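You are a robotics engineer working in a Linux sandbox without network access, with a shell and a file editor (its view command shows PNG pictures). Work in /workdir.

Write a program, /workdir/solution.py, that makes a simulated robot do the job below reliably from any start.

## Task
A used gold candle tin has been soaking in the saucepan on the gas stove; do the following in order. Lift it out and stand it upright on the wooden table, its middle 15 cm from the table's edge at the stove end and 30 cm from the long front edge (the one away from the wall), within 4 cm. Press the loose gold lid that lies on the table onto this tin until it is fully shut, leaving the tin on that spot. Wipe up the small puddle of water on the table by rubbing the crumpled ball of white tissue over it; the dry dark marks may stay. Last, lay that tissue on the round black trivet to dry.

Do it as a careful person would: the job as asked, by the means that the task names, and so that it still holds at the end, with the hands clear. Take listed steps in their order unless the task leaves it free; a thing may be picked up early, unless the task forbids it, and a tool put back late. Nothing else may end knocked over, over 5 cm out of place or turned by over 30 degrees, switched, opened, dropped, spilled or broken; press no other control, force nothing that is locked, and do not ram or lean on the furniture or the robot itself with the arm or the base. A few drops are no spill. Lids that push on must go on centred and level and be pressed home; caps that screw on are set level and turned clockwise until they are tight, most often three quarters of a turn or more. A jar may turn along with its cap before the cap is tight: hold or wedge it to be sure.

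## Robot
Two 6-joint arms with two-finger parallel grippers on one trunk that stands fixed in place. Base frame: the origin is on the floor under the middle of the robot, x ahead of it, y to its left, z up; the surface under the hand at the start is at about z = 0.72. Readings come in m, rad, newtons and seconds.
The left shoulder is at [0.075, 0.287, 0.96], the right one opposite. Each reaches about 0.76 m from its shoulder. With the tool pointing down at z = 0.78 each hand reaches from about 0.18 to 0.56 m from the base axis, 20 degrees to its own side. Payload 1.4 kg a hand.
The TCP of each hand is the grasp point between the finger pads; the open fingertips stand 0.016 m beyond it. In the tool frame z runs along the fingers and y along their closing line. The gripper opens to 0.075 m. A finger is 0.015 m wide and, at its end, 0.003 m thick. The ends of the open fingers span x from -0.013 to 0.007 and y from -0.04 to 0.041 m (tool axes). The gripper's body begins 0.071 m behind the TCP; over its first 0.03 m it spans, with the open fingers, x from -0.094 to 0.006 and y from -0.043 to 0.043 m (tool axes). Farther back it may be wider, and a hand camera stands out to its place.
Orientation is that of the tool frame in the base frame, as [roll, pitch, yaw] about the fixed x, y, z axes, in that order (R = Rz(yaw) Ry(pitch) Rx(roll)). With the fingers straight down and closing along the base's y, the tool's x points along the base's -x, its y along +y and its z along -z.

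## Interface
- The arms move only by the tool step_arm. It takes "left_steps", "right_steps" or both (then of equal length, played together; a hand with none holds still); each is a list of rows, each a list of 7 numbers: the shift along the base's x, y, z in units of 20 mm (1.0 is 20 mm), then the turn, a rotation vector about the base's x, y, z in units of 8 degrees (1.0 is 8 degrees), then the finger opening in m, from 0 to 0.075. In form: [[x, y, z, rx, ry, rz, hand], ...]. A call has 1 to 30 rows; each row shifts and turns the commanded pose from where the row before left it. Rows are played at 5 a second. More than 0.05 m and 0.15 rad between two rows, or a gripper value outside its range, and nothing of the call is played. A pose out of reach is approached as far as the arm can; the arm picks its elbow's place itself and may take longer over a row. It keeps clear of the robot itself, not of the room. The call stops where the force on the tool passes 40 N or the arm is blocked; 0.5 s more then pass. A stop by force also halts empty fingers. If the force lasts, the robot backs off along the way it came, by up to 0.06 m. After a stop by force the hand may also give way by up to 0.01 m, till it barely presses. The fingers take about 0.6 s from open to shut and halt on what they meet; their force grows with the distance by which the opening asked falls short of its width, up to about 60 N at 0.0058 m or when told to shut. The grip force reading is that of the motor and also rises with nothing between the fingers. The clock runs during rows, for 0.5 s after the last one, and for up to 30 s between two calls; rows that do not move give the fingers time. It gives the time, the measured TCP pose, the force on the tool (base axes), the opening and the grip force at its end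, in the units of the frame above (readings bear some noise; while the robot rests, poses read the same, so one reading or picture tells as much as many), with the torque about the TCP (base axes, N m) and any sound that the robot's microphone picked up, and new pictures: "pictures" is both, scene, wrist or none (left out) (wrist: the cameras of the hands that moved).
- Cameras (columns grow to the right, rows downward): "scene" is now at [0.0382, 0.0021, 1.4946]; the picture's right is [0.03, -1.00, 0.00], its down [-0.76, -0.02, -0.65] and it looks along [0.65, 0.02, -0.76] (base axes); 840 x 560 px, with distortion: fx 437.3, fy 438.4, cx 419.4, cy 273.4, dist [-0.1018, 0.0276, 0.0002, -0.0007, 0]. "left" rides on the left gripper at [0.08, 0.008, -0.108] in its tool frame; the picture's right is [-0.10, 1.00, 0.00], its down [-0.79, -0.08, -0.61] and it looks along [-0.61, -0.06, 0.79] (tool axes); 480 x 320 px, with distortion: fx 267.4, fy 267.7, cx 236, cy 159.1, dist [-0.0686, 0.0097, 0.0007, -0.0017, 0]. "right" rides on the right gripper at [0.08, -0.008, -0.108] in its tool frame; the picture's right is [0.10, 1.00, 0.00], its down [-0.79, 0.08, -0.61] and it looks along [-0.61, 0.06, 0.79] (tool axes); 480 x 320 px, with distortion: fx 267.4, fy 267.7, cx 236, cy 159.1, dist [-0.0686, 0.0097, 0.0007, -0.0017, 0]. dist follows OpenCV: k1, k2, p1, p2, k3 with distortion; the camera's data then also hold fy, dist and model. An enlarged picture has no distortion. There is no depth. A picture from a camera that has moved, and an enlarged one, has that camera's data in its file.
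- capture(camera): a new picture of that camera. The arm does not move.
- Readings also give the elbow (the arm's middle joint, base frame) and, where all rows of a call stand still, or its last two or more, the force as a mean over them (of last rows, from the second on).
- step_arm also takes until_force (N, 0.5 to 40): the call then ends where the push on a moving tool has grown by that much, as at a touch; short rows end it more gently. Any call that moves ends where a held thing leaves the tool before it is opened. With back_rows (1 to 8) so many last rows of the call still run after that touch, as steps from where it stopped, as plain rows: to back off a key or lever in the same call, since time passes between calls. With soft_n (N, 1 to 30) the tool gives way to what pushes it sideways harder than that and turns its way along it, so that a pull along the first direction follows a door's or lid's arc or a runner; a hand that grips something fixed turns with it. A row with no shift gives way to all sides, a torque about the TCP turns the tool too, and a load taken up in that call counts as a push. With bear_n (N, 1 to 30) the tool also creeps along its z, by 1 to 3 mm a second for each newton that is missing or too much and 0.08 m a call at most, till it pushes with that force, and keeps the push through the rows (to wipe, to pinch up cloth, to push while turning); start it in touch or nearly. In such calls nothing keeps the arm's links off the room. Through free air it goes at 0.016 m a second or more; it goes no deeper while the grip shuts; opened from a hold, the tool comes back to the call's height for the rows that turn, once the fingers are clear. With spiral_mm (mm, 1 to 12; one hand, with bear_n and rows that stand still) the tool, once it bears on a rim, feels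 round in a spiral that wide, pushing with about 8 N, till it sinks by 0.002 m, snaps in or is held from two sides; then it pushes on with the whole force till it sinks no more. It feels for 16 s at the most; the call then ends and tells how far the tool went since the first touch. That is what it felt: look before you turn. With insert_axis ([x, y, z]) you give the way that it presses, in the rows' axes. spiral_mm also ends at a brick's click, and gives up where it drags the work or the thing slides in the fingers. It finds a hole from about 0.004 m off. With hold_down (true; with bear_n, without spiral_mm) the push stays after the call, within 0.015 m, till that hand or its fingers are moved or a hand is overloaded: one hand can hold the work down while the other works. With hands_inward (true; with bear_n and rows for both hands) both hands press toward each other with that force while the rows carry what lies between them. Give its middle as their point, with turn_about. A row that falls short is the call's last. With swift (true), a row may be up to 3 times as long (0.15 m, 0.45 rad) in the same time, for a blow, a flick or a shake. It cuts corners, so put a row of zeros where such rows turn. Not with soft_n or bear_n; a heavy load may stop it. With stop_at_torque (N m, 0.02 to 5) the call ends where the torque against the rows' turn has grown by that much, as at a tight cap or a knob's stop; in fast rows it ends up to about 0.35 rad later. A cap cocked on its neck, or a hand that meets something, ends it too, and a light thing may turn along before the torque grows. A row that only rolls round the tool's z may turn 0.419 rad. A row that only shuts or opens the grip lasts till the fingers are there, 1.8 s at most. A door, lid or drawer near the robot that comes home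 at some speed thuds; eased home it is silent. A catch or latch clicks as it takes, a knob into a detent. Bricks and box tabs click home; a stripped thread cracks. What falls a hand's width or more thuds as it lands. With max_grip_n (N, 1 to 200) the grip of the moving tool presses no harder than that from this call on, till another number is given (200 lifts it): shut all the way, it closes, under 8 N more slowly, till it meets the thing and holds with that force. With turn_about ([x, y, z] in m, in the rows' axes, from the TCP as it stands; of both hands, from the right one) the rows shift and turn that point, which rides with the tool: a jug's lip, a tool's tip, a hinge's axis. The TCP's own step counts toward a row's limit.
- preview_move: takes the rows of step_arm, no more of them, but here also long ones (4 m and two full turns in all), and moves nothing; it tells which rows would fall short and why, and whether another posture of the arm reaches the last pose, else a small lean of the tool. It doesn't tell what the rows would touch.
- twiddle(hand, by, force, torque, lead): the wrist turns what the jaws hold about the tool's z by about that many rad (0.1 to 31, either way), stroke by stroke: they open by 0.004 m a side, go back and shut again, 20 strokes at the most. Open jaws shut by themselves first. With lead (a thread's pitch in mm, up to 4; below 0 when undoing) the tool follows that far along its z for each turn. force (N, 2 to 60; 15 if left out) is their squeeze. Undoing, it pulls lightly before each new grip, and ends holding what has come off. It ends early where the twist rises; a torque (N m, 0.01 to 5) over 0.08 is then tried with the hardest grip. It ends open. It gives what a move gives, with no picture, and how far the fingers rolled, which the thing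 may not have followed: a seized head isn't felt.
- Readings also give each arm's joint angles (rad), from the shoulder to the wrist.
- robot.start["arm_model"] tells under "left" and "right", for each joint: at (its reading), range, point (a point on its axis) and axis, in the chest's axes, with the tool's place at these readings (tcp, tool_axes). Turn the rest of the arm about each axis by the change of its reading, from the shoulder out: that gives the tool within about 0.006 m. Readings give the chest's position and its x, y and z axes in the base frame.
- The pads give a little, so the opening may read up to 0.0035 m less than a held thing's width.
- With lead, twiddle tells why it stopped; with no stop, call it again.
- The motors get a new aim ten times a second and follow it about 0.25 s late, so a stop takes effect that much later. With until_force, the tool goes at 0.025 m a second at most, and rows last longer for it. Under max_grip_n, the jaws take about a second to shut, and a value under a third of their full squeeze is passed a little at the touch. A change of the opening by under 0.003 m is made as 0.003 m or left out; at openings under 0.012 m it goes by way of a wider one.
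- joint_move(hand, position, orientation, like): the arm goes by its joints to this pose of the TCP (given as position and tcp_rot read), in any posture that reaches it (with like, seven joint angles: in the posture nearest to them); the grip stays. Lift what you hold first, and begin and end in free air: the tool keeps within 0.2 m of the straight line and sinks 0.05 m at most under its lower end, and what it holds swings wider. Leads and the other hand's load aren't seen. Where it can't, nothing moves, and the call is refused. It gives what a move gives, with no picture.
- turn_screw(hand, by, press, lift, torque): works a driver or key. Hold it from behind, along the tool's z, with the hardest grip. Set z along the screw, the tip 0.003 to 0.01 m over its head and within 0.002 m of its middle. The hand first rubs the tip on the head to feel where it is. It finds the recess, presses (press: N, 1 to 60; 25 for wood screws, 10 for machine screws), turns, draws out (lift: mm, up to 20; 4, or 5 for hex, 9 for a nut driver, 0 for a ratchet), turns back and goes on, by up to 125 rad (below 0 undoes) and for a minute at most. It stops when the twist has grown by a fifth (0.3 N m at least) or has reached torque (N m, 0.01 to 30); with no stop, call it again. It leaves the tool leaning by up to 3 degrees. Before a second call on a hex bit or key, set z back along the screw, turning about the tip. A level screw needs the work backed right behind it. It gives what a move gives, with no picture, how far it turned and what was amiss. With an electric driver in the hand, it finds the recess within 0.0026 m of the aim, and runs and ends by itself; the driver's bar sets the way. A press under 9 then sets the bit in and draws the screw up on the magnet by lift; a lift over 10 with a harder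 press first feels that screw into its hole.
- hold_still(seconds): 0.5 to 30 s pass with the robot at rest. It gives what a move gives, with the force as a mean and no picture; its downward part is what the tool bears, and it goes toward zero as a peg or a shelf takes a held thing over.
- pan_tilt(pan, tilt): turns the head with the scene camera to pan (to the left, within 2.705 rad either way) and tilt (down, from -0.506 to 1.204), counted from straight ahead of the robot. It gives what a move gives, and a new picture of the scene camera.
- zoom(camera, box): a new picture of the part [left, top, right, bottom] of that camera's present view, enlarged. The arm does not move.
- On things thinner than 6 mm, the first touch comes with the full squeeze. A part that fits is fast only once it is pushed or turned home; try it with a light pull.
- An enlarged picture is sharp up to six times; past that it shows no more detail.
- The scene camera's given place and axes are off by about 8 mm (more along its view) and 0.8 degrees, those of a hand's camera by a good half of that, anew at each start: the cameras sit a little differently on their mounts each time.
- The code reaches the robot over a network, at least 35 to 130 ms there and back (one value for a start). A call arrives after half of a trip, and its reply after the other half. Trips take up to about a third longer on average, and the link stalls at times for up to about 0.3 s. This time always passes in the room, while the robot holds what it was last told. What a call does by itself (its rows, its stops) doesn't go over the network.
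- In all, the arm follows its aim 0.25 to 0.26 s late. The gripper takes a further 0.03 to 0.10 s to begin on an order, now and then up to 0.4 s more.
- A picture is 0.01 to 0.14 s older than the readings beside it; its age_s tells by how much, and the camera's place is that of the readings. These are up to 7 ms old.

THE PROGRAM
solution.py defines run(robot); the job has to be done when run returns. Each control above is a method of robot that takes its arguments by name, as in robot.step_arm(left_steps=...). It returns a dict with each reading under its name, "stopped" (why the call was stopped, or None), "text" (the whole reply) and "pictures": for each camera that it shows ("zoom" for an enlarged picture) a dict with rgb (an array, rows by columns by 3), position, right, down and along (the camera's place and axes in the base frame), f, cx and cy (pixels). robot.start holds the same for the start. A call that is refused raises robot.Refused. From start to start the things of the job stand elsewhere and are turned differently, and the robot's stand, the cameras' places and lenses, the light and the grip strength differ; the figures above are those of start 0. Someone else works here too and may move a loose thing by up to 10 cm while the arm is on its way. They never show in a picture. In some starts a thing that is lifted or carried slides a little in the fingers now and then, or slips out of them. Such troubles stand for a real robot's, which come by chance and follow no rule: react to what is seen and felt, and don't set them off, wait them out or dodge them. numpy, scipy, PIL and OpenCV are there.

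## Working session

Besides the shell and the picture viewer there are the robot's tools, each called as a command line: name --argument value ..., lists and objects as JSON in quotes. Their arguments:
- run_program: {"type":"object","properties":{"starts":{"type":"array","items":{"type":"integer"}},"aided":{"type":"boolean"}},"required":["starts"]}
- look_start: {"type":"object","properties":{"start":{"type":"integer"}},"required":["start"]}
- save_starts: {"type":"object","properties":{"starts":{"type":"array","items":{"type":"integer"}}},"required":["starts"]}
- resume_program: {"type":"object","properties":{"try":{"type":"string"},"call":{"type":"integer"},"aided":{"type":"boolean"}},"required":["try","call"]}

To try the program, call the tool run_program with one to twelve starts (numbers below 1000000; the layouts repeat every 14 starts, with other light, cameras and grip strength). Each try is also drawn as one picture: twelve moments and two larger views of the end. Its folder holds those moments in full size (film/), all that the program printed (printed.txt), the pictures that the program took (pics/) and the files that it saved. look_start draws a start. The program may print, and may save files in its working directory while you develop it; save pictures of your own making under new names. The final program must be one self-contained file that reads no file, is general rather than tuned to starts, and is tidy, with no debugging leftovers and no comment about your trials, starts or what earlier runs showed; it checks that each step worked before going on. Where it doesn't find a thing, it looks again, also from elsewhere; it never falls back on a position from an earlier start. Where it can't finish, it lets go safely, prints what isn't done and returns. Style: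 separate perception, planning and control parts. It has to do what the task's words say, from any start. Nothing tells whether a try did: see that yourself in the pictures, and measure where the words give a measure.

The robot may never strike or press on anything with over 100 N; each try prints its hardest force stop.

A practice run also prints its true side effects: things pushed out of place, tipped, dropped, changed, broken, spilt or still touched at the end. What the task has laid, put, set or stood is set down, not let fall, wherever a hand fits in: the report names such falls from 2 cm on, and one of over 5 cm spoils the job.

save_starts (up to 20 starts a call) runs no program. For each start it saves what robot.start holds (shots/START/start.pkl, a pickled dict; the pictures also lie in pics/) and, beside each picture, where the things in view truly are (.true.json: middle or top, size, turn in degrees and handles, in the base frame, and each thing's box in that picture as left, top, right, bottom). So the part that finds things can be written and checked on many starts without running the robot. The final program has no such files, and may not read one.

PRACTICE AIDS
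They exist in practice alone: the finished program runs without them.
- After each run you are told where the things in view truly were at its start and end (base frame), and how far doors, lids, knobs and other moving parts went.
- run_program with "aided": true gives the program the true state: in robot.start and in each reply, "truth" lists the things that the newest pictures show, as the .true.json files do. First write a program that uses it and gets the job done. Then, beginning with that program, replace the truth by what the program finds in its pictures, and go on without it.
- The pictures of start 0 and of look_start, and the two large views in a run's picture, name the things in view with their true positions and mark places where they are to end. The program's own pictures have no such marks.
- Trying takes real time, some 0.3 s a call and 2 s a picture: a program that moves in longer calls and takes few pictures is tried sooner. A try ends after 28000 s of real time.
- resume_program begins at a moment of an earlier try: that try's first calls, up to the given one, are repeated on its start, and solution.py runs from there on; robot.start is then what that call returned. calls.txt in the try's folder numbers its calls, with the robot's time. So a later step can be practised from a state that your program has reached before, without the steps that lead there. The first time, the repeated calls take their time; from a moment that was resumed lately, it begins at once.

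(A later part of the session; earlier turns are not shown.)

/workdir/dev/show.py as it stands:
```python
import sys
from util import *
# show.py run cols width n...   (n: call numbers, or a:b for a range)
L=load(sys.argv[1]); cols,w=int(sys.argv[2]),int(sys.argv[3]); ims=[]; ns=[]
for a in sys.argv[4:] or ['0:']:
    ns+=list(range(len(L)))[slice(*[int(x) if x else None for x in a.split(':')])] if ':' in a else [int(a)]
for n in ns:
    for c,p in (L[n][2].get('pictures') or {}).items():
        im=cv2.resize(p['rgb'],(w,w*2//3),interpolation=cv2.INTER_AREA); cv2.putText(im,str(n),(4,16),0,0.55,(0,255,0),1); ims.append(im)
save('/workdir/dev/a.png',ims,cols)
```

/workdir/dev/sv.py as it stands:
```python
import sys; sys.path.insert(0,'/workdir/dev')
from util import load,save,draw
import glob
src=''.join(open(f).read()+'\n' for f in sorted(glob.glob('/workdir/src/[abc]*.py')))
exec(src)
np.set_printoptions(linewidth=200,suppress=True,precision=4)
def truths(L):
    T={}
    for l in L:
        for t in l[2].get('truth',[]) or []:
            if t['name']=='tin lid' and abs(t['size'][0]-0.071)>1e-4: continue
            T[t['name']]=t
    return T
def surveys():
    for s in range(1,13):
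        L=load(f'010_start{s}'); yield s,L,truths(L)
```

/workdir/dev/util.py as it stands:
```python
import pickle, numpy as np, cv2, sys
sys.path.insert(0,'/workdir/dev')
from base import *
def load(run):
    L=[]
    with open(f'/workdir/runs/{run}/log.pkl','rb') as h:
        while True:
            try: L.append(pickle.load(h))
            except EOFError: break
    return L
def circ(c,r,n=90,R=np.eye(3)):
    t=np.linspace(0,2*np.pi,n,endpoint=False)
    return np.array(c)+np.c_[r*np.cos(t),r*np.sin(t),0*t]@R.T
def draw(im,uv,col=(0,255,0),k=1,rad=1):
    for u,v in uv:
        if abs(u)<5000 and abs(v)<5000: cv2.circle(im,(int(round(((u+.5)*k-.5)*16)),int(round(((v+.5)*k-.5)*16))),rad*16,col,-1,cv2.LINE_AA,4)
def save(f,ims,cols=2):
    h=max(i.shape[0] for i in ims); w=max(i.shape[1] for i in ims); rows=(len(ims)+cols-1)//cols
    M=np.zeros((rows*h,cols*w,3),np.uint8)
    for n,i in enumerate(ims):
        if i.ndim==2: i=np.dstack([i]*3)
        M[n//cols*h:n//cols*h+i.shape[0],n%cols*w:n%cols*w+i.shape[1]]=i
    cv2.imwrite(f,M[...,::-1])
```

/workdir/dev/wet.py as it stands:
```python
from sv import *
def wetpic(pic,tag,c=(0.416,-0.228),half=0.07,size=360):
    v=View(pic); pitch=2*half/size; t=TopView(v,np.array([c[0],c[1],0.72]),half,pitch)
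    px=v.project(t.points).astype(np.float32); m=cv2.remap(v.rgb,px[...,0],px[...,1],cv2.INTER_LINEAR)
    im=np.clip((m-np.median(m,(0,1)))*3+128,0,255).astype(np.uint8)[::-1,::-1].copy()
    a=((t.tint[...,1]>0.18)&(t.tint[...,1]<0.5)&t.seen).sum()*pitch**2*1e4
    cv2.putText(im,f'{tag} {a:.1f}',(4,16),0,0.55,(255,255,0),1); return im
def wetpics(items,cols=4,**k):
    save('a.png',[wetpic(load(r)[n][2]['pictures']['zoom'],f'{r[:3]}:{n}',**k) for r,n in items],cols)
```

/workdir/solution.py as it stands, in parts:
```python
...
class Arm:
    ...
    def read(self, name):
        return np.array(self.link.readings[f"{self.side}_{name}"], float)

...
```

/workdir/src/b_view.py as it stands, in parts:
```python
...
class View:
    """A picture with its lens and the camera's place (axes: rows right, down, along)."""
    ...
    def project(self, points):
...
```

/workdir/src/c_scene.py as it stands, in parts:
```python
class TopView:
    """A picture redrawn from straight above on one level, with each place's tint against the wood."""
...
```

```bash
cd /workdir && grep -v "^ *trim" runs/009_start0/printed.txt | cut -c1-220 | head -60; cat dev/e5.py; cat dev/e8.py
```

```text
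2 h42 rim [ 0.4453 -0.0921  0.7704] [1.6 0.7] 0.59 held [-0.0007  0.0008  0.01  ] [-25.   1.] 0.58 est [-6.8  2.4 40.9] true [-7.1  1.6 41. ]
4 h22 rim [ 0.4455 -0.0906  0.77  ] [1.6 0.7] 0.48 held [-0.0009  0.0007  0.0102] [-25.1   0.8] 0.61 est [ 1.1  0.8 20.1] true [ 0.9 -0.5 21. ]
   hover est [0.1 0.2 5.3] true [-1.  -1.8  5. ]
RESULT (0, 0) est [-0.4  0.1 -7.3] true [ 0.  0. -7.] [ 0.1 -0.6  1.6] [0.443, -0.094, 0.747]
13 h42 rim [ 0.442  -0.093   0.7714] [1.  0.7] 0.66 held [-0.0007  0.0008  0.0101] [-24.5   1.1] 0.58 est [ 2.8  1.  41.1] true [ 1.4  0.4 42. ]
15 h22 rim [ 0.4429 -0.0929  0.7697] [1.1 0.7] 0.44 held [-0.001   0.0006  0.0103] [-24.7   0.8] 0.6 est [-1.7  0.7 21.3] true [-2.2  0.1 21. ]
   hover est [0.  1.6 5. ] true [-0.9  0.5  5. ]
RESULT (0, 1.5) est [ 0.7  1.  -6.6] true [-0.9  0.5 -6. ] [ 0.2 -0.8  1.1] [0.441, -0.095, 0.747]
22 h42 rim [ 0.4426 -0.0944  0.7713] [ 0.2 -0.1] 0.69 held [-0.0007  0.0008  0.0101] [-24.4   1. ] 0.6 est [ 1.5  0.6 40.5] true [-0.9  0.5 42. ]
24 h22 rim [ 0.4433 -0.0941  0.7703] [ 0.2 -0.1] 0.43 held [-0.0009  0.0007  0.0102] [-24.5   0.9] 0.62 est [-0.8 -3.2 21.2] true [-1.9 -3.5 22. ]
   hover est [ 0.7 -1.9  5.3] true [-0.6 -3.1  6. ]
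RESULT (0, -2) est [ 2.8 -2.6 -1.2] true [ 0.3 -3.6  0. ] [0.8 0.4 4.4] [0.442, -0.094, 0.747]
31 h42 rim [ 0.4432 -0.0926  0.7711] [ 0.2 -0.1] 0.64 held [-0.0006  0.0009  0.01  ] [-25.4   1. ] 0.55 est [-1.2  0.1 41.5] true [-3.6 -0.3 42. ]
33 h22 rim [ 0.443  -0.0911  0.7702] [ 0.2 -0.1] 0.46 held [-0.0009  0.0007  0.0101] [-25.6   0.8] 0.61 est [-1.6  0.5 23.3] true [-3.1  0.6 24. ]
   hover est [0.1 2.6 4.9] true [-1.7  3.2  5. ]
RESULT (0, 2.5) est [ 1.1  2.7 -0.5] true [-0.8  2.7  1. ] [ 0.9 -0.3  5.6] [0.442, -0.094, 0.747]
40 h42 rim [ 0.4442 -0.0937  0.771 ] [ 0.4 -0.1] 0.66 held [-0.0007  0.0009  0.0099] [-25.9   1. ] 0.5 est [ 1.8  3.  41.9] true [ 0.1  2.2 42. ]
42 h22 rim [ 0.4442 -0.0935  0.7703] [ 0.4 -0.1] 0.49 held [-0.0009  0.0007  0.0102] [-26.1   0.7] 0.61 est [ 2.2 -0.8 22.2] true [ 0.4 -1.4 23. ]
   hover est [1.7 0.4 4.8] true [ 0.4 -1.4  5. ]
RESULT (2, 0) est [ 3.2 -0.8 -1.2] true [-0.1 -2.2  0. ] [-2.4 -0.6  4.7] [0.443, -0.093, 0.747]
49 h42 rim [ 0.4435 -0.0918  0.7709] [0.5 0.2] 0.67 held [-0.0004  0.0008  0.0095] [-26.8   1. ] 0.49 est [-4.2 -1.4 41.9] true [-5. -3. 42.]
51 h22 rim [ 0.4433 -0.091   0.7703] [0.5 0.2] 0.45 held [-0.0009  0.0007  0.01  ] [-26.8   0.7] 0.6 est [-2.8  0.2 21.7] true [-4.1 -1.2 22. ]
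   hover est [-1.8 -0.   5.6] true [-3.6 -0.3  6. ]
RESULT (-2, 0) est [ 1.9  0.5 -1.5] true [-0.9  0.5 -2. ] [-1.7 -2.2  3.3] [0.443, -0.093, 0.748]
58 h42 rim [ 0.4437 -0.0915  0.7708] [ 0.3 -0.2] 0.67 held [-0.0007  0.0009  0.01  ] [-26.1   1. ] 0.51 est [ 1.7  1.1 41.4] true [ 0.  0. 42.]
60 h22 rim [ 0.4444 -0.0926  0.7699] [ 0.3 -0.1] 0.49 held [-0.0008  0.0007  0.0098] [-26.4   0.7] 0.62 est [ 2.3  0.3 22.1] true [ 0.9 -0.5 22. ]
   hover est [ 3.6 -0.1  5.9] true [ 2.6 -1.4  6. ]
RESULT (3, 0) est [ 5.7  0.  -0. ] true [ 3.1 -0.6  0. ] [-0.8 -0.6  3.9] [0.443, -0.093, 0.747]
68 h42 rim [ 0.4442 -0.0918  0.7707] [ 0.5 -0. ] 0.64 held [-0.0008  0.001   0.011 ] [-28.8   1.2] 0.51 est [-4.1 -0.4 40.3] true [-5.8 -0.3 41. ]
70 h22 rim [ 0.4452 -0.0919  0.77  ] [ 0.5 -0. ] 0.42 held [-0.0008  0.0008  0.011 ] [-29.3   1.1] 0.59 est [-6.1 -0.6 20.8] true [-7.2 -0.7 21. ]
   hover est [-3.2  0.4  3.6] true [-4.1 -1.2  4. ]
RESULT (-3, 0) est [ 0.3  0.  -0.9] true [-2.7 -0.8  0. ] [-0.2 -0.6  3.7] [0.444, -0.092, 0.747]
77 h42 rim [ 0.4443 -0.0903  0.7711] [ 0.2 -0.1] 0.69 held [-0.0006  0.0009  0.0108] [-29.    1.4] 0.54 est [ 0.  -1.  41.2] true [-1.8 -1.3 42. ]
79 h22 rim [ 0.4444 -0.0894  0.7705] [ 0.2 -0.1] 0.48 held [0.0011 0.0007 0.0148] [-30.6   0.9] 0.62 est [ 0.8  1.  17.6] true [-0.9  0.5 18. ]
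   hover est [0.9 1.  4.9] true [-0.9  0.5  6. ]
RESULT (1, 1) est [ 4.2  0.2 -0.6] true [-0.4  1.4  1. ] [-0.5  0.1  4.2] [0.445, -0.091, 0.747]
86 h42 rim [ 0.4471 -0.0905  0.7707] [ 0.1 -0. ] 0.7 held [0.0012 0.0008 0.0148] [-30.7   1.2] 0.58 est [-1.3  1.8 41.8] true [-4.  1. 42.]
88 h22 rim [ 0.4473 -0.0906  0.7701] [ 0.1 -0. ] 0.55 held [0.001  0.0008 0.015 ] [-30.8   1.1] 0.55 est [-0.6  0.3 23.5] true [-2.7 -0.8 24. ]
   hover est [0.5 0.5 5. ] true [-1.8 -1.3  6. ]
RESULT (0, 0) est [ 0.4  0.1 -5.7] true [-0.5 -0.9 -5. ] [0.2 0.7 2.3] [0.444, -0.092, 0.747]
def run(robot):
    b=_Log(robot); link=Link(b); L,A=Arm(link,'left'),Arm(link,'right'); r=np.radians
    L.go(np.array([0.26,0.48,0.99]),tool_axes(r(20),r(10)),0.2,False)
    lid=np.array([0.58,-0.042,0.732]); yl=A.kinematics.bearing(lid)+r(25); tilt=r(26)
    A.go(lid+UP*0.12-0.03*heading(yl),tool_axes(yl,tilt),0.15,False)
    A.go(lid+UP*0.065-0.005*heading(yl),tool_axes(yl,tilt))
    K=A.kinematics; a=K.inverse(*A.aim,A.joints()); a0=a.copy(); print(a0)
    def step(d,rows=1,tag=''):
        a[:]+=np.array(d)*1e-3; A.play([K.forward(a)[:2]]*rows)
        q=A.read('joint angles')[K.moving]
        print(tag,'aim',((a-a0)*1e3).round()[1:4],'q',((q-a0)*1e3).round()[1:4],'lag',((a-q)*1e3).round()[1:4],'F',A.read('ft_force'))
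    for k in range(2): step([0]*6,3,'hold')
    for d in [12]*5+[-12]*6+[30,-30,30,-30]: step([0,0,d,0,0,0],1,'elb')
    for k in range(2): step([0]*6,3,'hold')
    for d in [-10]*5+[10]*5: step([0,d,0,0,0,0],1,'sho')
    for d in [-10]*3+[10]*4: step([0,0,0,d,0,0],1,'wri')
def run(robot):
    b=_Log(robot); link=Link(b); L,A=Arm(link,'left'),Arm(link,'right'); r=np.radians
    L.go(np.array([0.26,0.48,0.99]),tool_axes(r(20),r(10)),0.2,False)
    A.go(np.array([0.24,-0.52,0.99]),tool_axes(r(-30),r(10)),0.2,False)
    v=View(link.call('pan_tilt',pan=-0.1,tilt=1.0)['pictures']['scene'])
    pan=find_pan(v); top=whole_top(v,TABLE_Z); tb=find_table(top,pan); tv=find_trivet(v,tb); ti=find_tissue(whole_top(v,0.73),tb.spot); w=find_water(top,tb,0.0002)[0]
    def tr(tag):
        t=b.truth['crumpled tissue']; print(b.n,tag,'tcp',A.pose()[0],'gap',A.gap(),'F',A.read('ft_force'),{k:t[k] for k in t if k not in('name','box','corners')})
    def shot(P,tag):
        link.call('zoom',camera='scene',box=v.box_around(Ring(P,UP,0.06).points(8))); link.call('capture',camera='right'); tr(tag)
    c=tb.spot+[0.0,-0.12,0.1]
    A.go(c+UP*0.08,tool_axes(r(0),r(15)),0.2,False); A.go(c,tool_axes(r(0),r(15))); print(A.calibrate_camera())
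    cl=find_clutter(top,tb); cl=cl[(np.linalg.norm((cl-ti.centre)[:,:2],axis=1)>0.06)&(np.linalg.norm((cl-tv.centre)[:,:2],axis=1)>0.11)]
    ob=Obstacles([cl+UP*0.015,pan_tops(pan),disc(tv.centre,0.09),disc(tb.spot+UP*0.056,0.036)])
    P=at_height(ti.centre,0.737)
    tilt,(yaw,)=plan_postures(A.kinematics,ob,[(P,0.10)]); print(np.degrees([tilt,yaw,A.kinematics.bearing(P)]))
    R=tool_axes(yaw,tilt); H=heading(yaw); S=[]
    A.go(P+UP*0.13-0.04*H,R,0.15,False)
    for h in (0.10,0.07,0.04):
        A.go(P+UP*h-0.01*H,R); hv=A.look(); p=find_tissue(TopView(hv,at_height(P,0.73),0.13,0.001),P)
        S.append((hv.position,line_of_sight(hv,p))); print(h,p.centre,round(p.area*1e4),p.alone,triangulate(S,0.73))
    P=triangulate(S,0.73); tr('hover')
    A.go(P+UP*0.025-0.008*H,R,0.05); A.touch_down(0.04); shot(P,'touched')
    A.fingers(0.0,max_grip_n=20); shot(P,'pinched')
    z0=A.pose()[0][2]
    A.shift(UP*0.04); shot(P,'lifted')
    W=w.centre; yw=A.kinematics.bearing(W); R=tool_axes(yw,tilt)
    A.go(at_height(W,z0+0.04),R,0.12)
    pts=wiping_strokes(w.points,yw,0.01)
    A.go(at_height(pts[0],z0+0.02),R); A.touch_down(0.04); z=A.pose()[0][2]; shot(W,'on table')
    for p in pts[1:]:
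        A.move(at_height(p,z-0.01),R,0.08,free=False); print(A.pose()[0]-at_height(p,z),A.read('ft_force'))
    shot(W,'wiped'); A.relax(); A.shift(UP*0.04)
    T=tv.centre; R=tool_axes(A.kinematics.bearing(T),tilt)
    A.go(at_height(T,z+0.06),R); shot(W,'aside')
    A.go(at_height(T,z+0.026),R,0.05); shot(T,'over trivet')
    A.fingers(0.06); shot(T,'opened'); A.shift(UP*0.06); shot(T,'left')
    A.go(np.array([0.24,-0.52,0.99]),tool_axes(r(-30),r(10)),0.2,False); shot(T,'end'); shot(W,'end')
```

```bash
cd /workdir/dev && python3 - <<'E'
from sv import *
ims=[]
for s,L,T in surveys():
    print(s,{k:np.round(t.get('centre',t.get('top')),3).tolist() for k,t in T.items() if k in('used tin','tin lid','crumpled tissue','table middle','saucepan','trivet','black trivet')}, [k for k in T])
    if s in (1,3,5,9): ims.append(L[3][2]['pictures']['scene']['rgb'])
save('a.png',ims,2)
E
```

```text
1 {'used tin': [0.424, 0.269, 0.775], 'table middle': [0.636, -0.141, 0.72], 'crumpled tissue': [0.694, -0.121, 0.729], 'trivet': [0.574, -0.397, 0.729], 'saucepan': [0.467, 0.212, 0.785], 'tin lid': [0.615, -0.007, 0.726]} ['used tin', 'table middle', 'crumpled tissue', 'trivet', 'saucepan', 'gas knob', 'tin lid']
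2 {'used tin': [0.389, 0.233, 0.775], 'table middle': [0.601, -0.177, 0.72], 'crumpled tissue': [0.658, -0.157, 0.729], 'trivet': [0.583, -0.315, 0.738], 'saucepan': [0.431, 0.176, 0.785], 'tin lid': [0.58, -0.042, 0.726]} ['used tin', 'table middle', 'crumpled tissue', 'trivet', 'saucepan', 'gas knob', 'tin lid', 'pen cap', 'lighter', 'bottle cap', 'fineliner pen', 'oil bottle']
3 {'used tin': [0.424, 0.198, 0.775], 'table middle': [0.636, -0.212, 0.72], 'crumpled tissue': [0.694, -0.192, 0.729], 'saucepan': [0.467, 0.141, 0.785], 'tin lid': [0.615, -0.078, 0.726], 'trivet': [0.607, -0.387, 0.738]} ['used tin', 'table middle', 'crumpled tissue', 'saucepan', 'gas knob', 'tin lid', 'bottle cap', 'trivet']
4 {'used tin': [0.389, 0.234, 0.775], 'table middle': [0.601, -0.177, 0.72], 'crumpled tissue': [0.658, -0.156, 0.729], 'trivet': [0.601, -0.442, 0.738], 'saucepan': [0.431, 0.176, 0.785], 'tin lid': [0.58, -0.042, 0.726]} ['used tin', 'table middle', 'crumpled tissue', 'trivet', 'saucepan', 'gas knob', 'tin lid']
5 {'used tin': [0.389, 0.233, 0.775], 'table middle': [0.601, -0.177, 0.72], 'crumpled tissue': [0.658, -0.157, 0.729], 'saucepan': [0.431, 0.176, 0.785], 'tin lid': [0.58, -0.042, 0.726], 'trivet': [0.552, -0.356, 0.729]} ['used tin', 'table middle', 'crumpled tissue', 'saucepan', 'gas knob', 'pen cap', 'tin lid', 'bottle cap', 'fineliner pen', 'candle tin', 'oil bottle', 'trivet']
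6 {'used tin': [0.389, 0.234, 0.775], 'table middle': [0.601, -0.177, 0.72], 'crumpled tissue': [0.658, -0.156, 0.729], 'trivet': [0.527, -0.437, 0.729], 'saucepan': [0.431, 0.176, 0.785], 'tin lid': [0.58, -0.042, 0.726]} ['used tin', 'table middle', 'crumpled tissue', 'trivet', 'saucepan', 'gas knob', 'tin lid', 'pen cap', 'bottle cap']
7 {'used tin': [0.389, 0.233, 0.775], 'table middle': [0.601, -0.177, 0.72], 'crumpled tissue': [0.658, -0.157, 0.729], 'trivet': [0.545, -0.445, 0.729], 'saucepan': [0.431, 0.176, 0.785], 'tin lid': [0.58, -0.042, 0.726]} ['used tin', 'table middle', 'crumpled tissue', 'trivet', 'saucepan', 'tin lid', 'gas knob', 'pen cap', 'lighter', 'bottle cap', 'fineliner pen', 'oil bottle', 'candle tin']
8 {'used tin': [0.389, 0.233, 0.775], 'table middle': [0.601, -0.177, 0.72], 'crumpled tissue': [0.658, -0.157, 0.729], 'trivet': [0.564, -0.346, 0.729], 'saucepan': [0.431, 0.176, 0.785], 'tin lid': [0.58, -0.042, 0.726]} ['used tin', 'table middle', 'crumpled tissue', 'trivet', 'saucepan', 'gas knob', 'tin lid', 'pen cap', 'bottle cap']
9 {'used tin': [0.389, 0.233, 0.775], 'table middle': [0.601, -0.177, 0.72], 'crumpled tissue': [0.658, -0.157, 0.729], 'trivet': [0.598, -0.319, 0.738], 'saucepan': [0.431, 0.176, 0.785], 'tin lid': [0.58, -0.042, 0.726]} ['used tin', 'table middle', 'crumpled tissue', 'trivet', 'saucepan', 'tin lid', 'gas knob', 'bottle cap', 'brown bottle']
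10 {'used tin': [0.389, 0.233, 0.775], 'table middle': [0.601, -0.177, 0.72], 'crumpled tissue': [0.658, -0.157, 0.729], 'trivet': [0.6, -0.356, 0.738], 'tin lid': [0.58, -0.042, 0.726], 'saucepan': [0.431, 0.176, 0.785]} ['used tin', 'table middle', 'crumpled tissue', 'trivet', 'tin lid', 'saucepan', 'lighter', 'bottle cap', 'gas knob', 'candle tin', 'brown bottle']
11 {'used tin': [0.389, 0.233, 0.775], 'table middle': [0.601, -0.177, 0.72], 'crumpled tissue': [0.658, -0.157, 0.729], 'trivet': [0.574, -0.348, 0.738], 'saucepan': [0.431, 0.176, 0.785], 'tin lid': [0.58, -0.042, 0.726]} ['used tin', 'table middle', 'crumpled tissue', 'trivet', 'saucepan', 'tin lid', 'gas knob', 'lighter', 'pen cap', 'bottle cap', 'candle tin', 'fineliner pen']
12 {'used tin': [0.424, 0.269, 0.775], 'table middle': [0.636, -0.141, 0.72], 'crumpled tissue': [0.694, -0.121, 0.729], 'trivet': [0.536, -0.387, 0.729], 'saucepan': [0.467, 0.212, 0.785], 'tin lid': [0.615, -0.007, 0.726]} ['used tin', 'table middle', 'crumpled tissue', 'trivet', 'saucepan', 'gas knob', 'tin lid', 'pen cap']
```

View /workdir/dev/a.png

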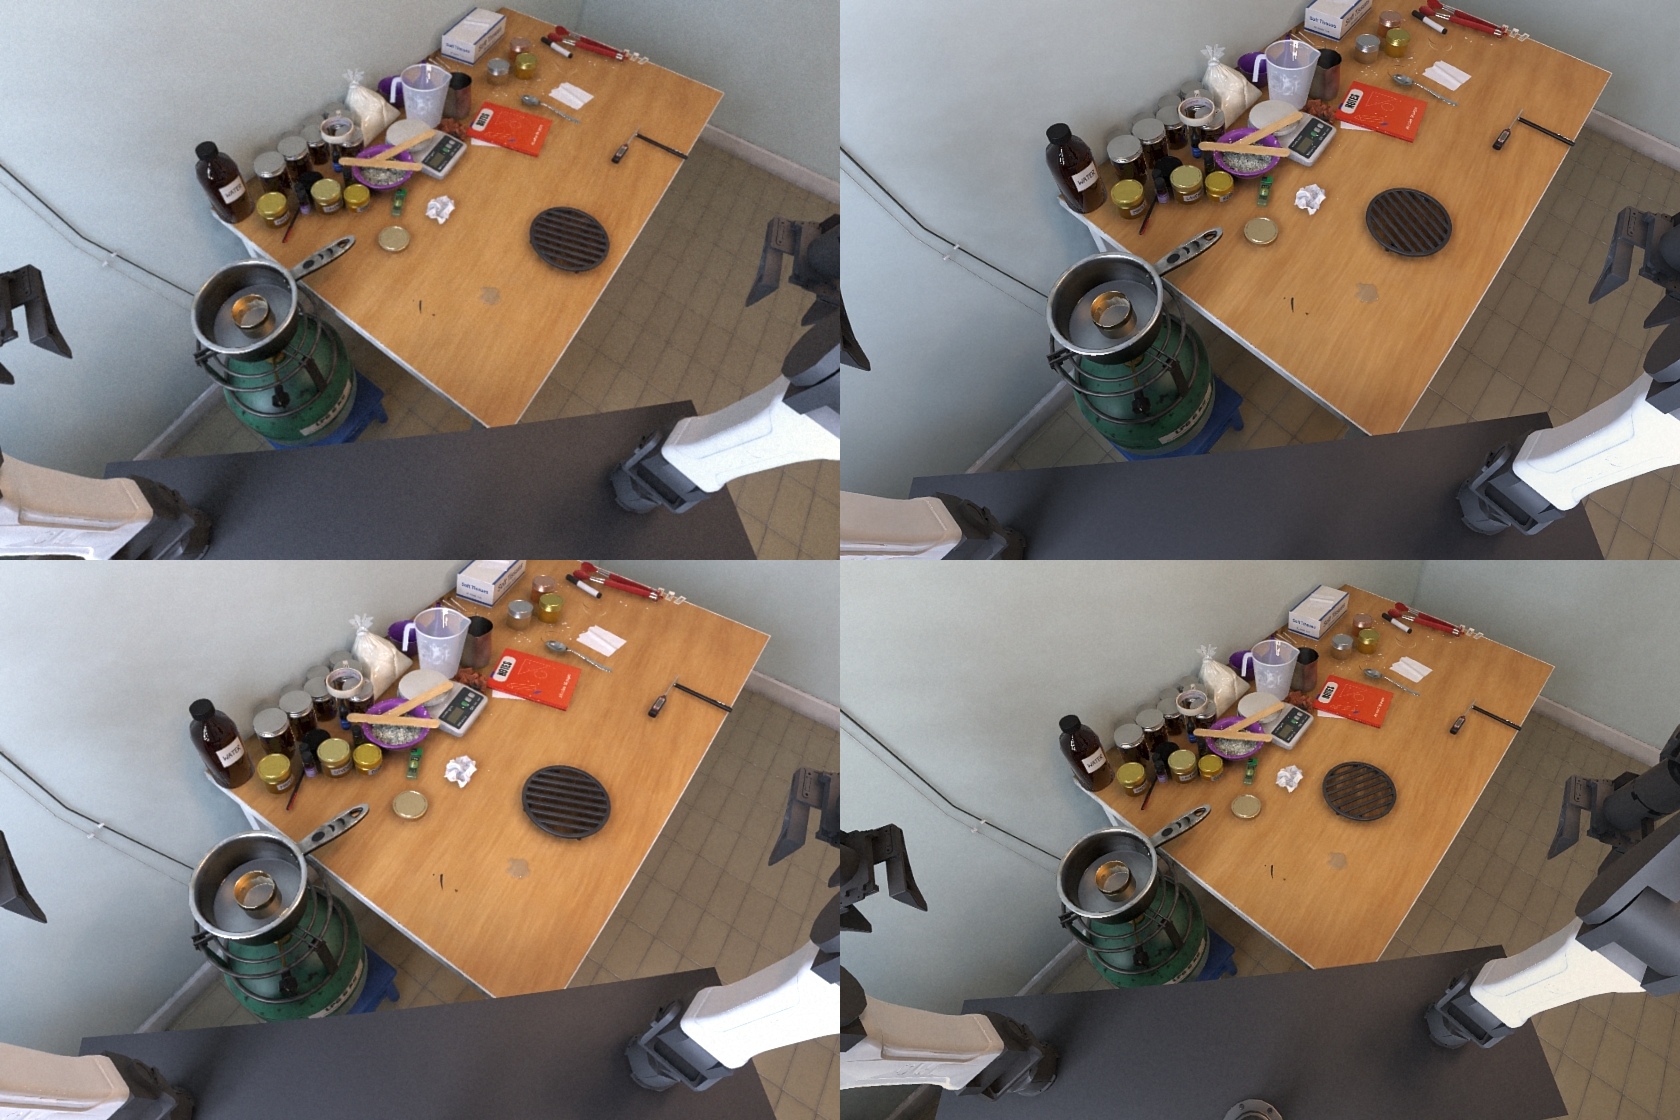

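```bash
cd /workdir/dev && python3 - <<'E'
from wet import *
for r in ('011','012','013','014','015','016','017','018','019','021'):
    L=load(r+'_start0')
    print(r,[(i,round(l[2].get('time',0) or 0)) for i,l in enumerate(L) if l[0]=='zoom' and l[1]['camera']=='scene'])
    print('   ',[l[:90] for l in open(f'/workdir/runs/{r}_start0/printed.txt').read().split('\n') if 'tcp' in l and ('aside' in l or 'wiped' in l or 'soak' in l)][:8])
E
for r in 014 015 017 018; do echo == $r; sed -n '/^def setup\|^TILT\|^def run(robot)/,$p' /workdir/runs/${r}_start0/solution.py | grep -v "^    def \|^        t=b.truth\|old=\|b.start=old" | tail -16 | cut -c1-200; done
```

```text
011 [(19, 0), (22, 0), (25, 0), (36, 0), (51, 0), (56, 0), (59, 0), (62, 0), (65, 0), (68, 0), (70, 0)]
    ["52 wiped tcp [ 0.392  -0.2647  0.7351] gap 0.0015 F [-0.1  1.4  5. ] {'centre': [0.355, -0", "57 aside tcp [ 0.5572 -0.444   0.7938] gap 0.0015 F [-6.3  2.9  1.2] {'centre': [0.525, -0"]
012 [(8, 0), (11, 0), (14, 0), (24, 0), (32, 0)]
    ['33 aside tcp [ 0.5402 -0.3752  0.7701] gap 0.0025 F [-7.2  2.4  2.6] [0.559, -0.37, 0.767]']
013 [(14, 0), (34, 0), (61, 0), (88, 0), (116, 0)]
    ['35 aside tcp [ 0.5414 -0.345   0.7828] gap 0.0025 F [-9.4  1.6  0.6] [0.559, -0.341, 0.775', '62 aside tcp [ 0.542  -0.3462  0.7833] gap 0.0025 F [-9.6  1.7  0.9] [0.56, -0.342, 0.775]', '89 aside tcp [ 0.5428 -0.3458  0.7819] gap 0.0025 F [-7.7  0.7  1.6] [0.56, -0.341, 0.773]', '117 aside tcp [ 0.5428 -0.3461  0.7845] gap 0.0025 F [-7.3  1.1  1.6] [0.56, -0.342, 0.775']
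014 [(14, 0), (34, 0), (62, 0), (89, 0)]
    ['35 aside tcp [ 0.5426 -0.3439  0.7853] gap 0.0015 F [-4.9  1.3  0.9] [0.522, -0.341, 0.747', '63 aside tcp [ 0.5415 -0.3455  0.7848] gap 0.0015 F [-6.   1.9  1.6] [0.526, -0.344, 0.747', '90 aside tcp [ 0.5426 -0.3466  0.7855] gap 0.0015 F [-6.1  1.9  1.9] [0.528, -0.343, 0.748']
015 [(5, 0), (9, 0), (13, 0), (17, 0), (29, 0), (32, 0), (44, 0), (47, 0), (52, 0)]
    []
016 [(6, 0), (14, 0), (36, 0), (41, 0), (46, 0), (53, 0), (75, 0), (80, 0)]
    ['42 aside tcp [ 0.4865 -0.3546  0.8149] gap 0.0015 F [-8.8  0.7  0.2] [0.477, -0.358, 0.782', '81 aside tcp [ 0.4947 -0.3464  0.8184] gap 0.0015 F [-10.1   0.5  -0.3] [0.486, -0.348, 0.']
017 [(8, 0), (11, 0), (14, 0), (17, 0), (20, 0), (23, 0), (26, 0), (30, 0)]
    ['9 soak tcp [ 0.4499 -0.2212  0.7354] gap 0.0015 F [1.  0.7 1.9] [0.416, -0.223, 0.731] 0.7', '12 soak tcp [ 0.4499 -0.2212  0.7354] gap 0.0015 F [0.4 0.7 1.9] [0.416, -0.223, 0.731] 0.', '15 soak tcp [ 0.4499 -0.2212  0.7354] gap 0.0015 F [0.4 1.2 1.8] [0.416, -0.223, 0.73] 0.7', '18 soak tcp [ 0.4499 -0.2212  0.7354] gap 0.0015 F [ 0.7 -0.9  2.2] [0.416, -0.223, 0.73] ', '21 soak tcp [ 0.4499 -0.2212  0.7354] gap 0.0015 F [-0.7  0.2  1.7] [0.416, -0.224, 0.73] ', '24 soak tcp [ 0.4498 -0.2212  0.7353] gap 0.0015 F [ 0.2 -0.4  2.2] [0.416, -0.224, 0.73] ', '27 soak tcp [ 0.4498 -0.2212  0.7353] gap 0.0015 F [0.6 0.2 2.7] [0.416, -0.224, 0.73] 0.7', '31 aside tcp [ 0.4966 -0.3351  0.8062] gap 0.0015 F [-4.   1.2 -0.1] [0.48, -0.331, 0.764]']
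018 [(6, 0), (10, 0), (15, 0), (19, 0), (24, 0), (35, 0), (40, 0), (51, 0)]
    ['11 aside tcp [ 0.4975 -0.3322  0.8296] gap 0.0017 F [-7.8  1.   0.2] [0.481, -0.332, 0.79]', '20 aside tcp [ 0.498  -0.3315  0.8303] gap 0.0017 F [-7.6  0.6  0.2] [0.481, -0.332, 0.791', '36 aside tcp [ 0.4974 -0.3345  0.8296] gap 0.0017 F [-4.2  1.6  0.2] [0.485, -0.337, 0.793', '52 aside tcp [ 0.4973 -0.3331  0.8301] gap 0.0017 F [-7.7  0.7  0.2] [0.485, -0.335, 0.795']
019 []
    []
021 [(7, 0), (19, 0), (23, 0), (27, 0), (59, 0), (91, 0)]
    ['60 wiped tcp [ 0.5212 -0.4164  0.8215] gap 0.003 F [-12.2   3.4   0. ] [0.517, -0.414, 0.8', '92 wiped tcp [ 0.5192 -0.418   0.8224] gap 0.003 F [-10.7   3.5   0. ] [0.515, -0.416, 0.8']
== 014
    b=_Log(robot); now=robot.start
    v=View(link.call('capture',camera='scene')['pictures']['scene'])
    W=np.array([0.416,-0.228,0.72])
        link.call('zoom',camera='scene',box=v.box_around(Ring(P,UP,0.09).points(8))); link.call('capture',camera='right'); tr(tag)
    tilt,lift,off=r(TILT),LIFT,OFF
    yw=A.kinematics.bearing(W); R=tool_axes(yw,tilt); H=heading(yw); S=heading(yw+np.pi/2); C=W-off*H
    A.go(at_height(C,0.78),R,0.12)
    for k in range(3):
        pts=wiping_strokes(Ring(C,UP,0.025).points(8),yw,0.012)[::-1]
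        A.go(at_height(pts[0],0.752),R); A.touch_down(0.04); z=A.pose()[0][2]
        if k==0: shot(W,'on table')
        A.move(A.pose()[0]+UP*lift,R,0.03); zs=[]
        for p in pts[1:]:
            A.move(at_height(p,z+lift),R,0.06); zs.append(A.pose()[0][2]-z)
        print((np.array(zs)*1e3).round())
        A.shift(UP*0.04); A.go(at_height(W-0.14*S+0.1*H,0.79),R); shot(W,'aside')
== 015
    t=b.truth['crumpled tissue']; print(b.n,tag,'tcp',A.pose()[0],'gap',A.gap(),'F',A.read('ft_force'),t['centre'],t['top_z'],t['lies_open'])
def shot(P,tag,hand=True):
    link.call('zoom',camera='scene',box=v.box_around(Ring(P,UP,0.07).points(8)))
    if hand: link.call('capture',camera='right')
    tr(tag)
def run(robot):
    setup(robot); R=tool_axes(yw,r(42)); C=W+0.034*H
    A.go(at_height(C,0.79),R,0.12)
        A.shift(UP*0.06); A.go(at_height(W-0.12*S+0.06*H,0.81),R); shot(W,t)
    for wait in (0.5,15):
        A.go(at_height(C+0.03*H,0.79),R); A.go(at_height(C,0.737),R,0.05); shot(W,'down',False); link.call('hold_still',seconds=wait); aside('blot')
    for k in range(2):
        A.go(at_height(C+0.03*H,0.79),R); A.go(at_height(C,0.737),R,0.05)
        for a in np.arange(0,4*np.pi,np.pi/2): A.move(at_height(C+0.012*heading(a),0.737),R,0.01)
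        shot(W,'down',False); aside('slow')
    link.call('hold_still',seconds=30);link.call('hold_still',seconds=30);link.call('hold_still',seconds=30); shot(W,'waited')
== 017
    b=_Log(robot); now=robot.start
    v=View(link.call('capture',camera='scene')['pictures']['scene'])
    W=np.array([0.416,-0.228,0.72]); yw=A.kinematics.bearing(W); H=heading(yw); S=heading(yw+np.pi/2)
def tr(tag):
    t=b.truth['crumpled tissue']; print(b.n,tag,'tcp',A.pose()[0],'gap',A.gap(),'F',A.read('ft_force'),t['centre'],t['top_z'],t['lies_open'])
def shot(P,tag,hand=True):
    link.call('zoom',camera='scene',box=v.box_around(Ring(P,UP,0.07).points(8)))
    if hand: link.call('capture',camera='right')
    tr(tag)
def run(robot):
    setup(robot); R=tool_axes(yw,r(42)); C=W+0.038*H
    A.go(at_height(C,0.79),R,0.12); A.go(at_height(C,0.76),R,0.05,within=0.002); A.go(at_height(C,0.736),R,0.03)
    for wait in (0,5,10,15,30,30,30):
        if wait: link.call('hold_still',seconds=wait)
        shot(W,'soak')
    A.shift(UP*0.075,0.05); A.go(at_height(W-0.12*S+0.06*H,0.81),R); shot(W,'aside')
== 018
def tr(tag):
    t=b.truth['crumpled tissue']; print(b.n,tag,'tcp',A.pose()[0],'gap',A.gap(),'F',A.read('ft_force'),t['centre'],t['top_z'],t['lies_open'])
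def shot(P,tag,hand=True):
    link.call('zoom',camera='scene',box=v.box_around(Ring(P,UP,0.07).points(8)))
    if hand: link.call('capture',camera='right')
    tr(tag)
def run(robot):
    setup(robot); R=tool_axes(yw,r(30)); C=W
    A.fingers(0.0,max_grip_n=4); tr('light grip')
    for k in range(4):
        A.go(at_height(C+0.01*H,0.825),R,0.1); tr('above')
        A.go(at_height(C+0.01*H,0.79),R,0.03); A.go(at_height(C+0.03*H,0.745),R,0.03); shot(W,'down',False)
        if k<2: link.call('hold_still',seconds=30)
        else:
            for a in np.arange(0,4*np.pi,np.pi/2): A.move(at_height(C+0.02*H+0.02*heading(a),0.742),R,0.006)
        A.shift(UP*0.085,0.04); A.go(at_height(W-0.12*S+0.06*H,0.83),R); shot(W,'aside')
```

```bash
cd /workdir/dev && python3 - <<'E'
from wet import *
items=[('010_start5',7),('013_start0',34),('013_start0',116),('014_start0',34),('014_start0',62),('014_start0',89),('015_start0',9),('015_start0',52),('016_start0',80),('017_start0',30),('018_start0',51),('021_start0',91)]
ims=[]
for r,n in items:
    p=load(r)[n][2]['pictures']['zoom']; v=View(p); t=TopView(v,np.array([.416,-.228,.72]),.07,.14/330)
    px=v.project(t.points).astype(np.float32); m=cv2.remap(v.rgb,px[...,0],px[...,1],cv2.INTER_LINEAR)[::-1,::-1].astype(np.uint8).copy()
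    a=((t.tint[...,1]>0.18)&(t.tint[...,1]<0.5)&t.seen).sum()*t.pitch**2*1e4
    cv2.putText(m,f'{r[:3]}:{n} {a:.1f}',(4,16),0,0.55,(255,255,255),1); ims.append(m)
save('a.png',ims,4)
E
```

```text
(no output)
```

View /workdir/dev/a.png

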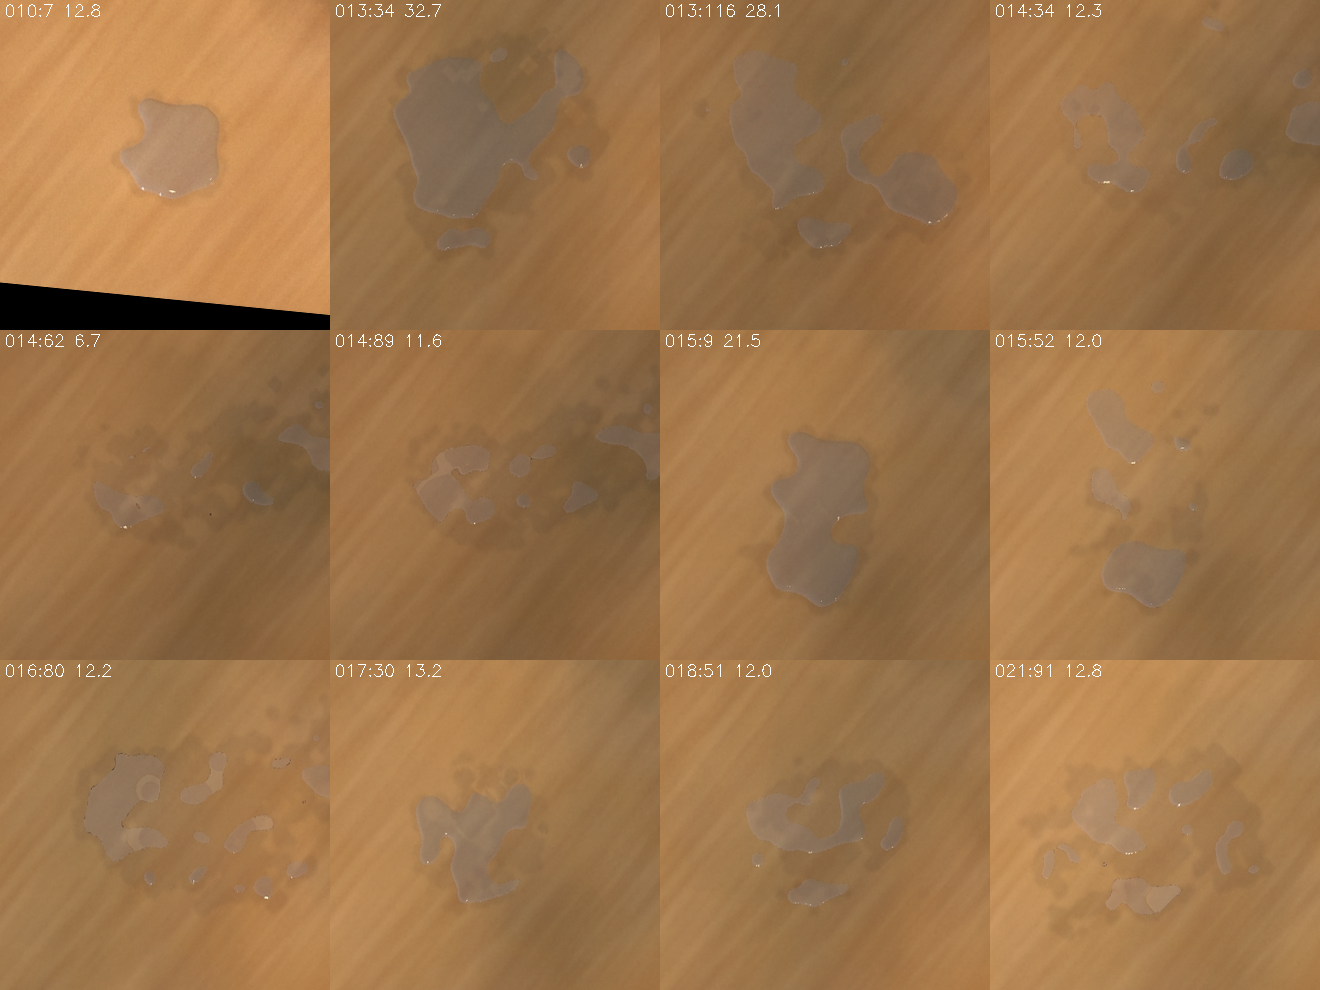

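```bash
cd /workdir; for r in 016 019 020 021; do echo == $r; tac runs/${r}_start0/solution.py | sed '/^def run(robot)/q' | tac | cut -c1-230; head -3 runs/${r}_start0/calls.txt | cut -c1-100; done; cd dev; python3 - <<'E'
from sv import *
for r,n in (('011',19),('017',8),('017',26),('018',51)):
    L=load(r+'_start0'); T=truths(L[:n+2]); print(r,n,T['crumpled tissue'])
print(truths(load('010_start5'))['crumpled tissue'])
E
```

```text
== 016
def run(robot):
    setup(robot); R=tool_axes(yw,r(8)); C=W
    def aside(t):
        A.relax(); A.shift(UP*0.07); A.go(at_height(W-0.12*S+0.06*H,0.82),R); shot(W,t)
    A.shift(UP*0.03)
    for f in (2,5):
        A.go(at_height(C+0.02*H,0.82),R); tr('above')
        A.go(at_height(C+0.03*H,0.775),R,0.05); tr('lower')
        A.go(at_height(C+0.005*H,0.75),R,0.05); shot(W,'down')
        A.touch_down(0.03); shot(W,'touch')
        pts=wiping_strokes(Ring(C,UP,0.025).points(8),yw,0.02)[::-1][::1]
        for p in pts:
            z=A.aim[0][2]; a=A.aim[0]; n=int(flat_distance(a,p)/0.01)+1
            s=A.play([(a+(at_height(p,z)-a)*(i+1)/n,R) for i in range(n)],bear_n=f)
            t=np.array(b.truth['crumpled tissue']['centre'])
            print(((A.pose()[0]-at_height(p,0.736))*1e3).round(),A.read('ft_force'),end='; ')
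            if s: break
        shot(W,'rubbed'); A.aim=A.pose(); aside('aside')
1 4.0 s step_arm
2 7.9 s step_arm
3 9.1 s pan_tilt
== 019
def run(robot):
    setup(robot)
    if A.gap()<0.01:
        T=np.array([0.556,-0.457,0.83]); R=tool_axes(A.kinematics.bearing(T),r(30)); A.go(T,R); A.go(T-UP*0.06,R,0.04); A.fingers(OPEN); A.shift(UP*0.06)
    A.opening=OPEN
    R=tool_axes(yw,r(50))
    A.go(at_height(W+0.045*H,0.80),R,0.12)
    for z in (0.75,0.741):
        A.go(at_height(W+0.045*H,z),R,0.03); hv=A.look(Ring(W,UP,0.032).points(12),0.1); print(A.pose()[0],hv.position,A.read('ft_force'))
1 4.0 s step_arm
2 7.9 s step_arm
3 9.1 s pan_tilt
== 020
def run(robot):
    setup(robot)
    if A.gap()<0.01:
        T=np.array([0.556,-0.457,0.83]); R=tool_axes(A.kinematics.bearing(T),r(30)); A.go(T,R); A.go(T-UP*0.06,R,0.04); A.fingers(OPEN); A.shift(UP*0.06)
    A.opening=OPEN
    R=tool_axes(yw,r(50))
    A.go(at_height(W+0.045*H,0.80),R,0.12)
    for z in (0.75,0.741):
        A.go(at_height(W+0.045*H,z),R,0.03); hv=A.look(Ring(W,UP,0.032).points(12),0.1); print(A.pose()[0],hv.position,A.read('ft_force'))
1 4.0 s step_arm
2 7.9 s step_arm
3 9.1 s pan_tilt
== 021
def run(robot):
    setup(robot); R=tool_axes(r(0),r(15)); D=np.array([0.40,-0.36,0.72])
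    def aside(P,t):
        A.shift(UP*0.07,0.04); A.go(np.array([0.52,-0.42,0.82]),R); shot(P,t)
    A.go(at_height(D,0.83),R); A.go(at_height(D,0.75),R,0.04); A.fingers(OPEN); aside(D,'laid')
    c=np.array(b.truth['crumpled tissue']['centre'])
    A.go(at_height(c,0.79),R); A.go(at_height(c,0.75),R,0.04); A.touch_down(0.03); A.fingers(0.0,max_grip_n=60); link.call('hold_still',seconds=5); shot(D,'squeezed')
    A.shift(UP*0.03,0.03); link.call('hold_still',seconds=10); shot(D,'hang'); aside(D,'after')
    A.fingers(0.0,max_grip_n=5)
    R=tool_axes(yw,r(15))
    for k in range(2):
        pts=wiping_strokes(Ring(W,UP,0.03).points(8),yw,0.015)[::-1]
        A.go(at_height(pts[0],0.79),R); A.go(at_height(pts[0],0.75),R,0.04); A.touch_down(0.03); z=A.pose()[0][2]
        for p in pts[1:]: A.move(at_height(p,z+0.001),R,0.03)
        aside(W,'wiped')
1 4.0 s step_arm
2 7.9 s step_arm
3 9.1 s pan_tilt
011 19 {'name': 'crumpled tissue', 'centre': [0.658, -0.157, 0.729], 'corners': [[0.699, -0.158, 0.72], [0.646, -0.12, 0.727], [0.613, -0.15, 0.726], [0.665, -0.19, 0.724]], 'top_z': 0.74, 'own_corners': [[0.613, -0.15, 0.726], [0.663, -0.19, 0.72], [0.699, -0.158, 0.72], [0.656, -0.124, 0.721]], 'lies_open': 0.61}
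017 8 {'name': 'crumpled tissue', 'centre': [0.416, -0.223, 0.731], 'corners': [[0.449, -0.215, 0.723], [0.394, -0.195, 0.726], [0.374, -0.235, 0.72], [0.425, -0.253, 0.736]], 'top_z': 0.744, 'own_corners': [[0.374, -0.235, 0.72], [0.433, -0.247, 0.722], [0.449, -0.215, 0.723], [0.409, -0.196, 0.722]], 'lies_open': 0.48}
017 26 {'name': 'crumpled tissue', 'centre': [0.416, -0.224, 0.73], 'corners': [[0.449, -0.215, 0.722], [0.394, -0.195, 0.726], [0.373, -0.236, 0.72], [0.425, -0.254, 0.733]], 'top_z': 0.743, 'own_corners': [[0.373, -0.236, 0.72], [0.432, -0.246, 0.72], [0.449, -0.215, 0.722], [0.409, -0.197, 0.721]], 'lies_open': 0.48}
018 51 {'name': 'crumpled tissue', 'centre': [0.485, -0.335, 0.795], 'corners': [[0.479, -0.31, 0.793], [0.467, -0.326, 0.779], [0.492, -0.356, 0.802], [0.505, -0.352, 0.8]], 'top_z': 0.828, 'own_corners': [[0.489, -0.336, 0.769], [0.499, -0.346, 0.795], [0.492, -0.327, 0.818], [0.48, -0.32, 0.781]], 'lies_open': 0.15}
{'name': 'crumpled tissue', 'centre': [0.658, -0.157, 0.729], 'corners': [[0.699, -0.158, 0.72], [0.646, -0.12, 0.727], [0.613, -0.15, 0.726], [0.665, -0.19, 0.724]], 'top_z': 0.74, 'own_corners': [[0.613, -0.15, 0.726], [0.663, -0.19, 0.72], [0.699, -0.158, 0.72], [0.656, -0.124, 0.721]], 'lies_open': 0.61}
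```

```bash
cd /workdir/dev && python3 show.py 017_start0 4 400 8:27 && cp a.png b.png
```

```text
(no output)
```

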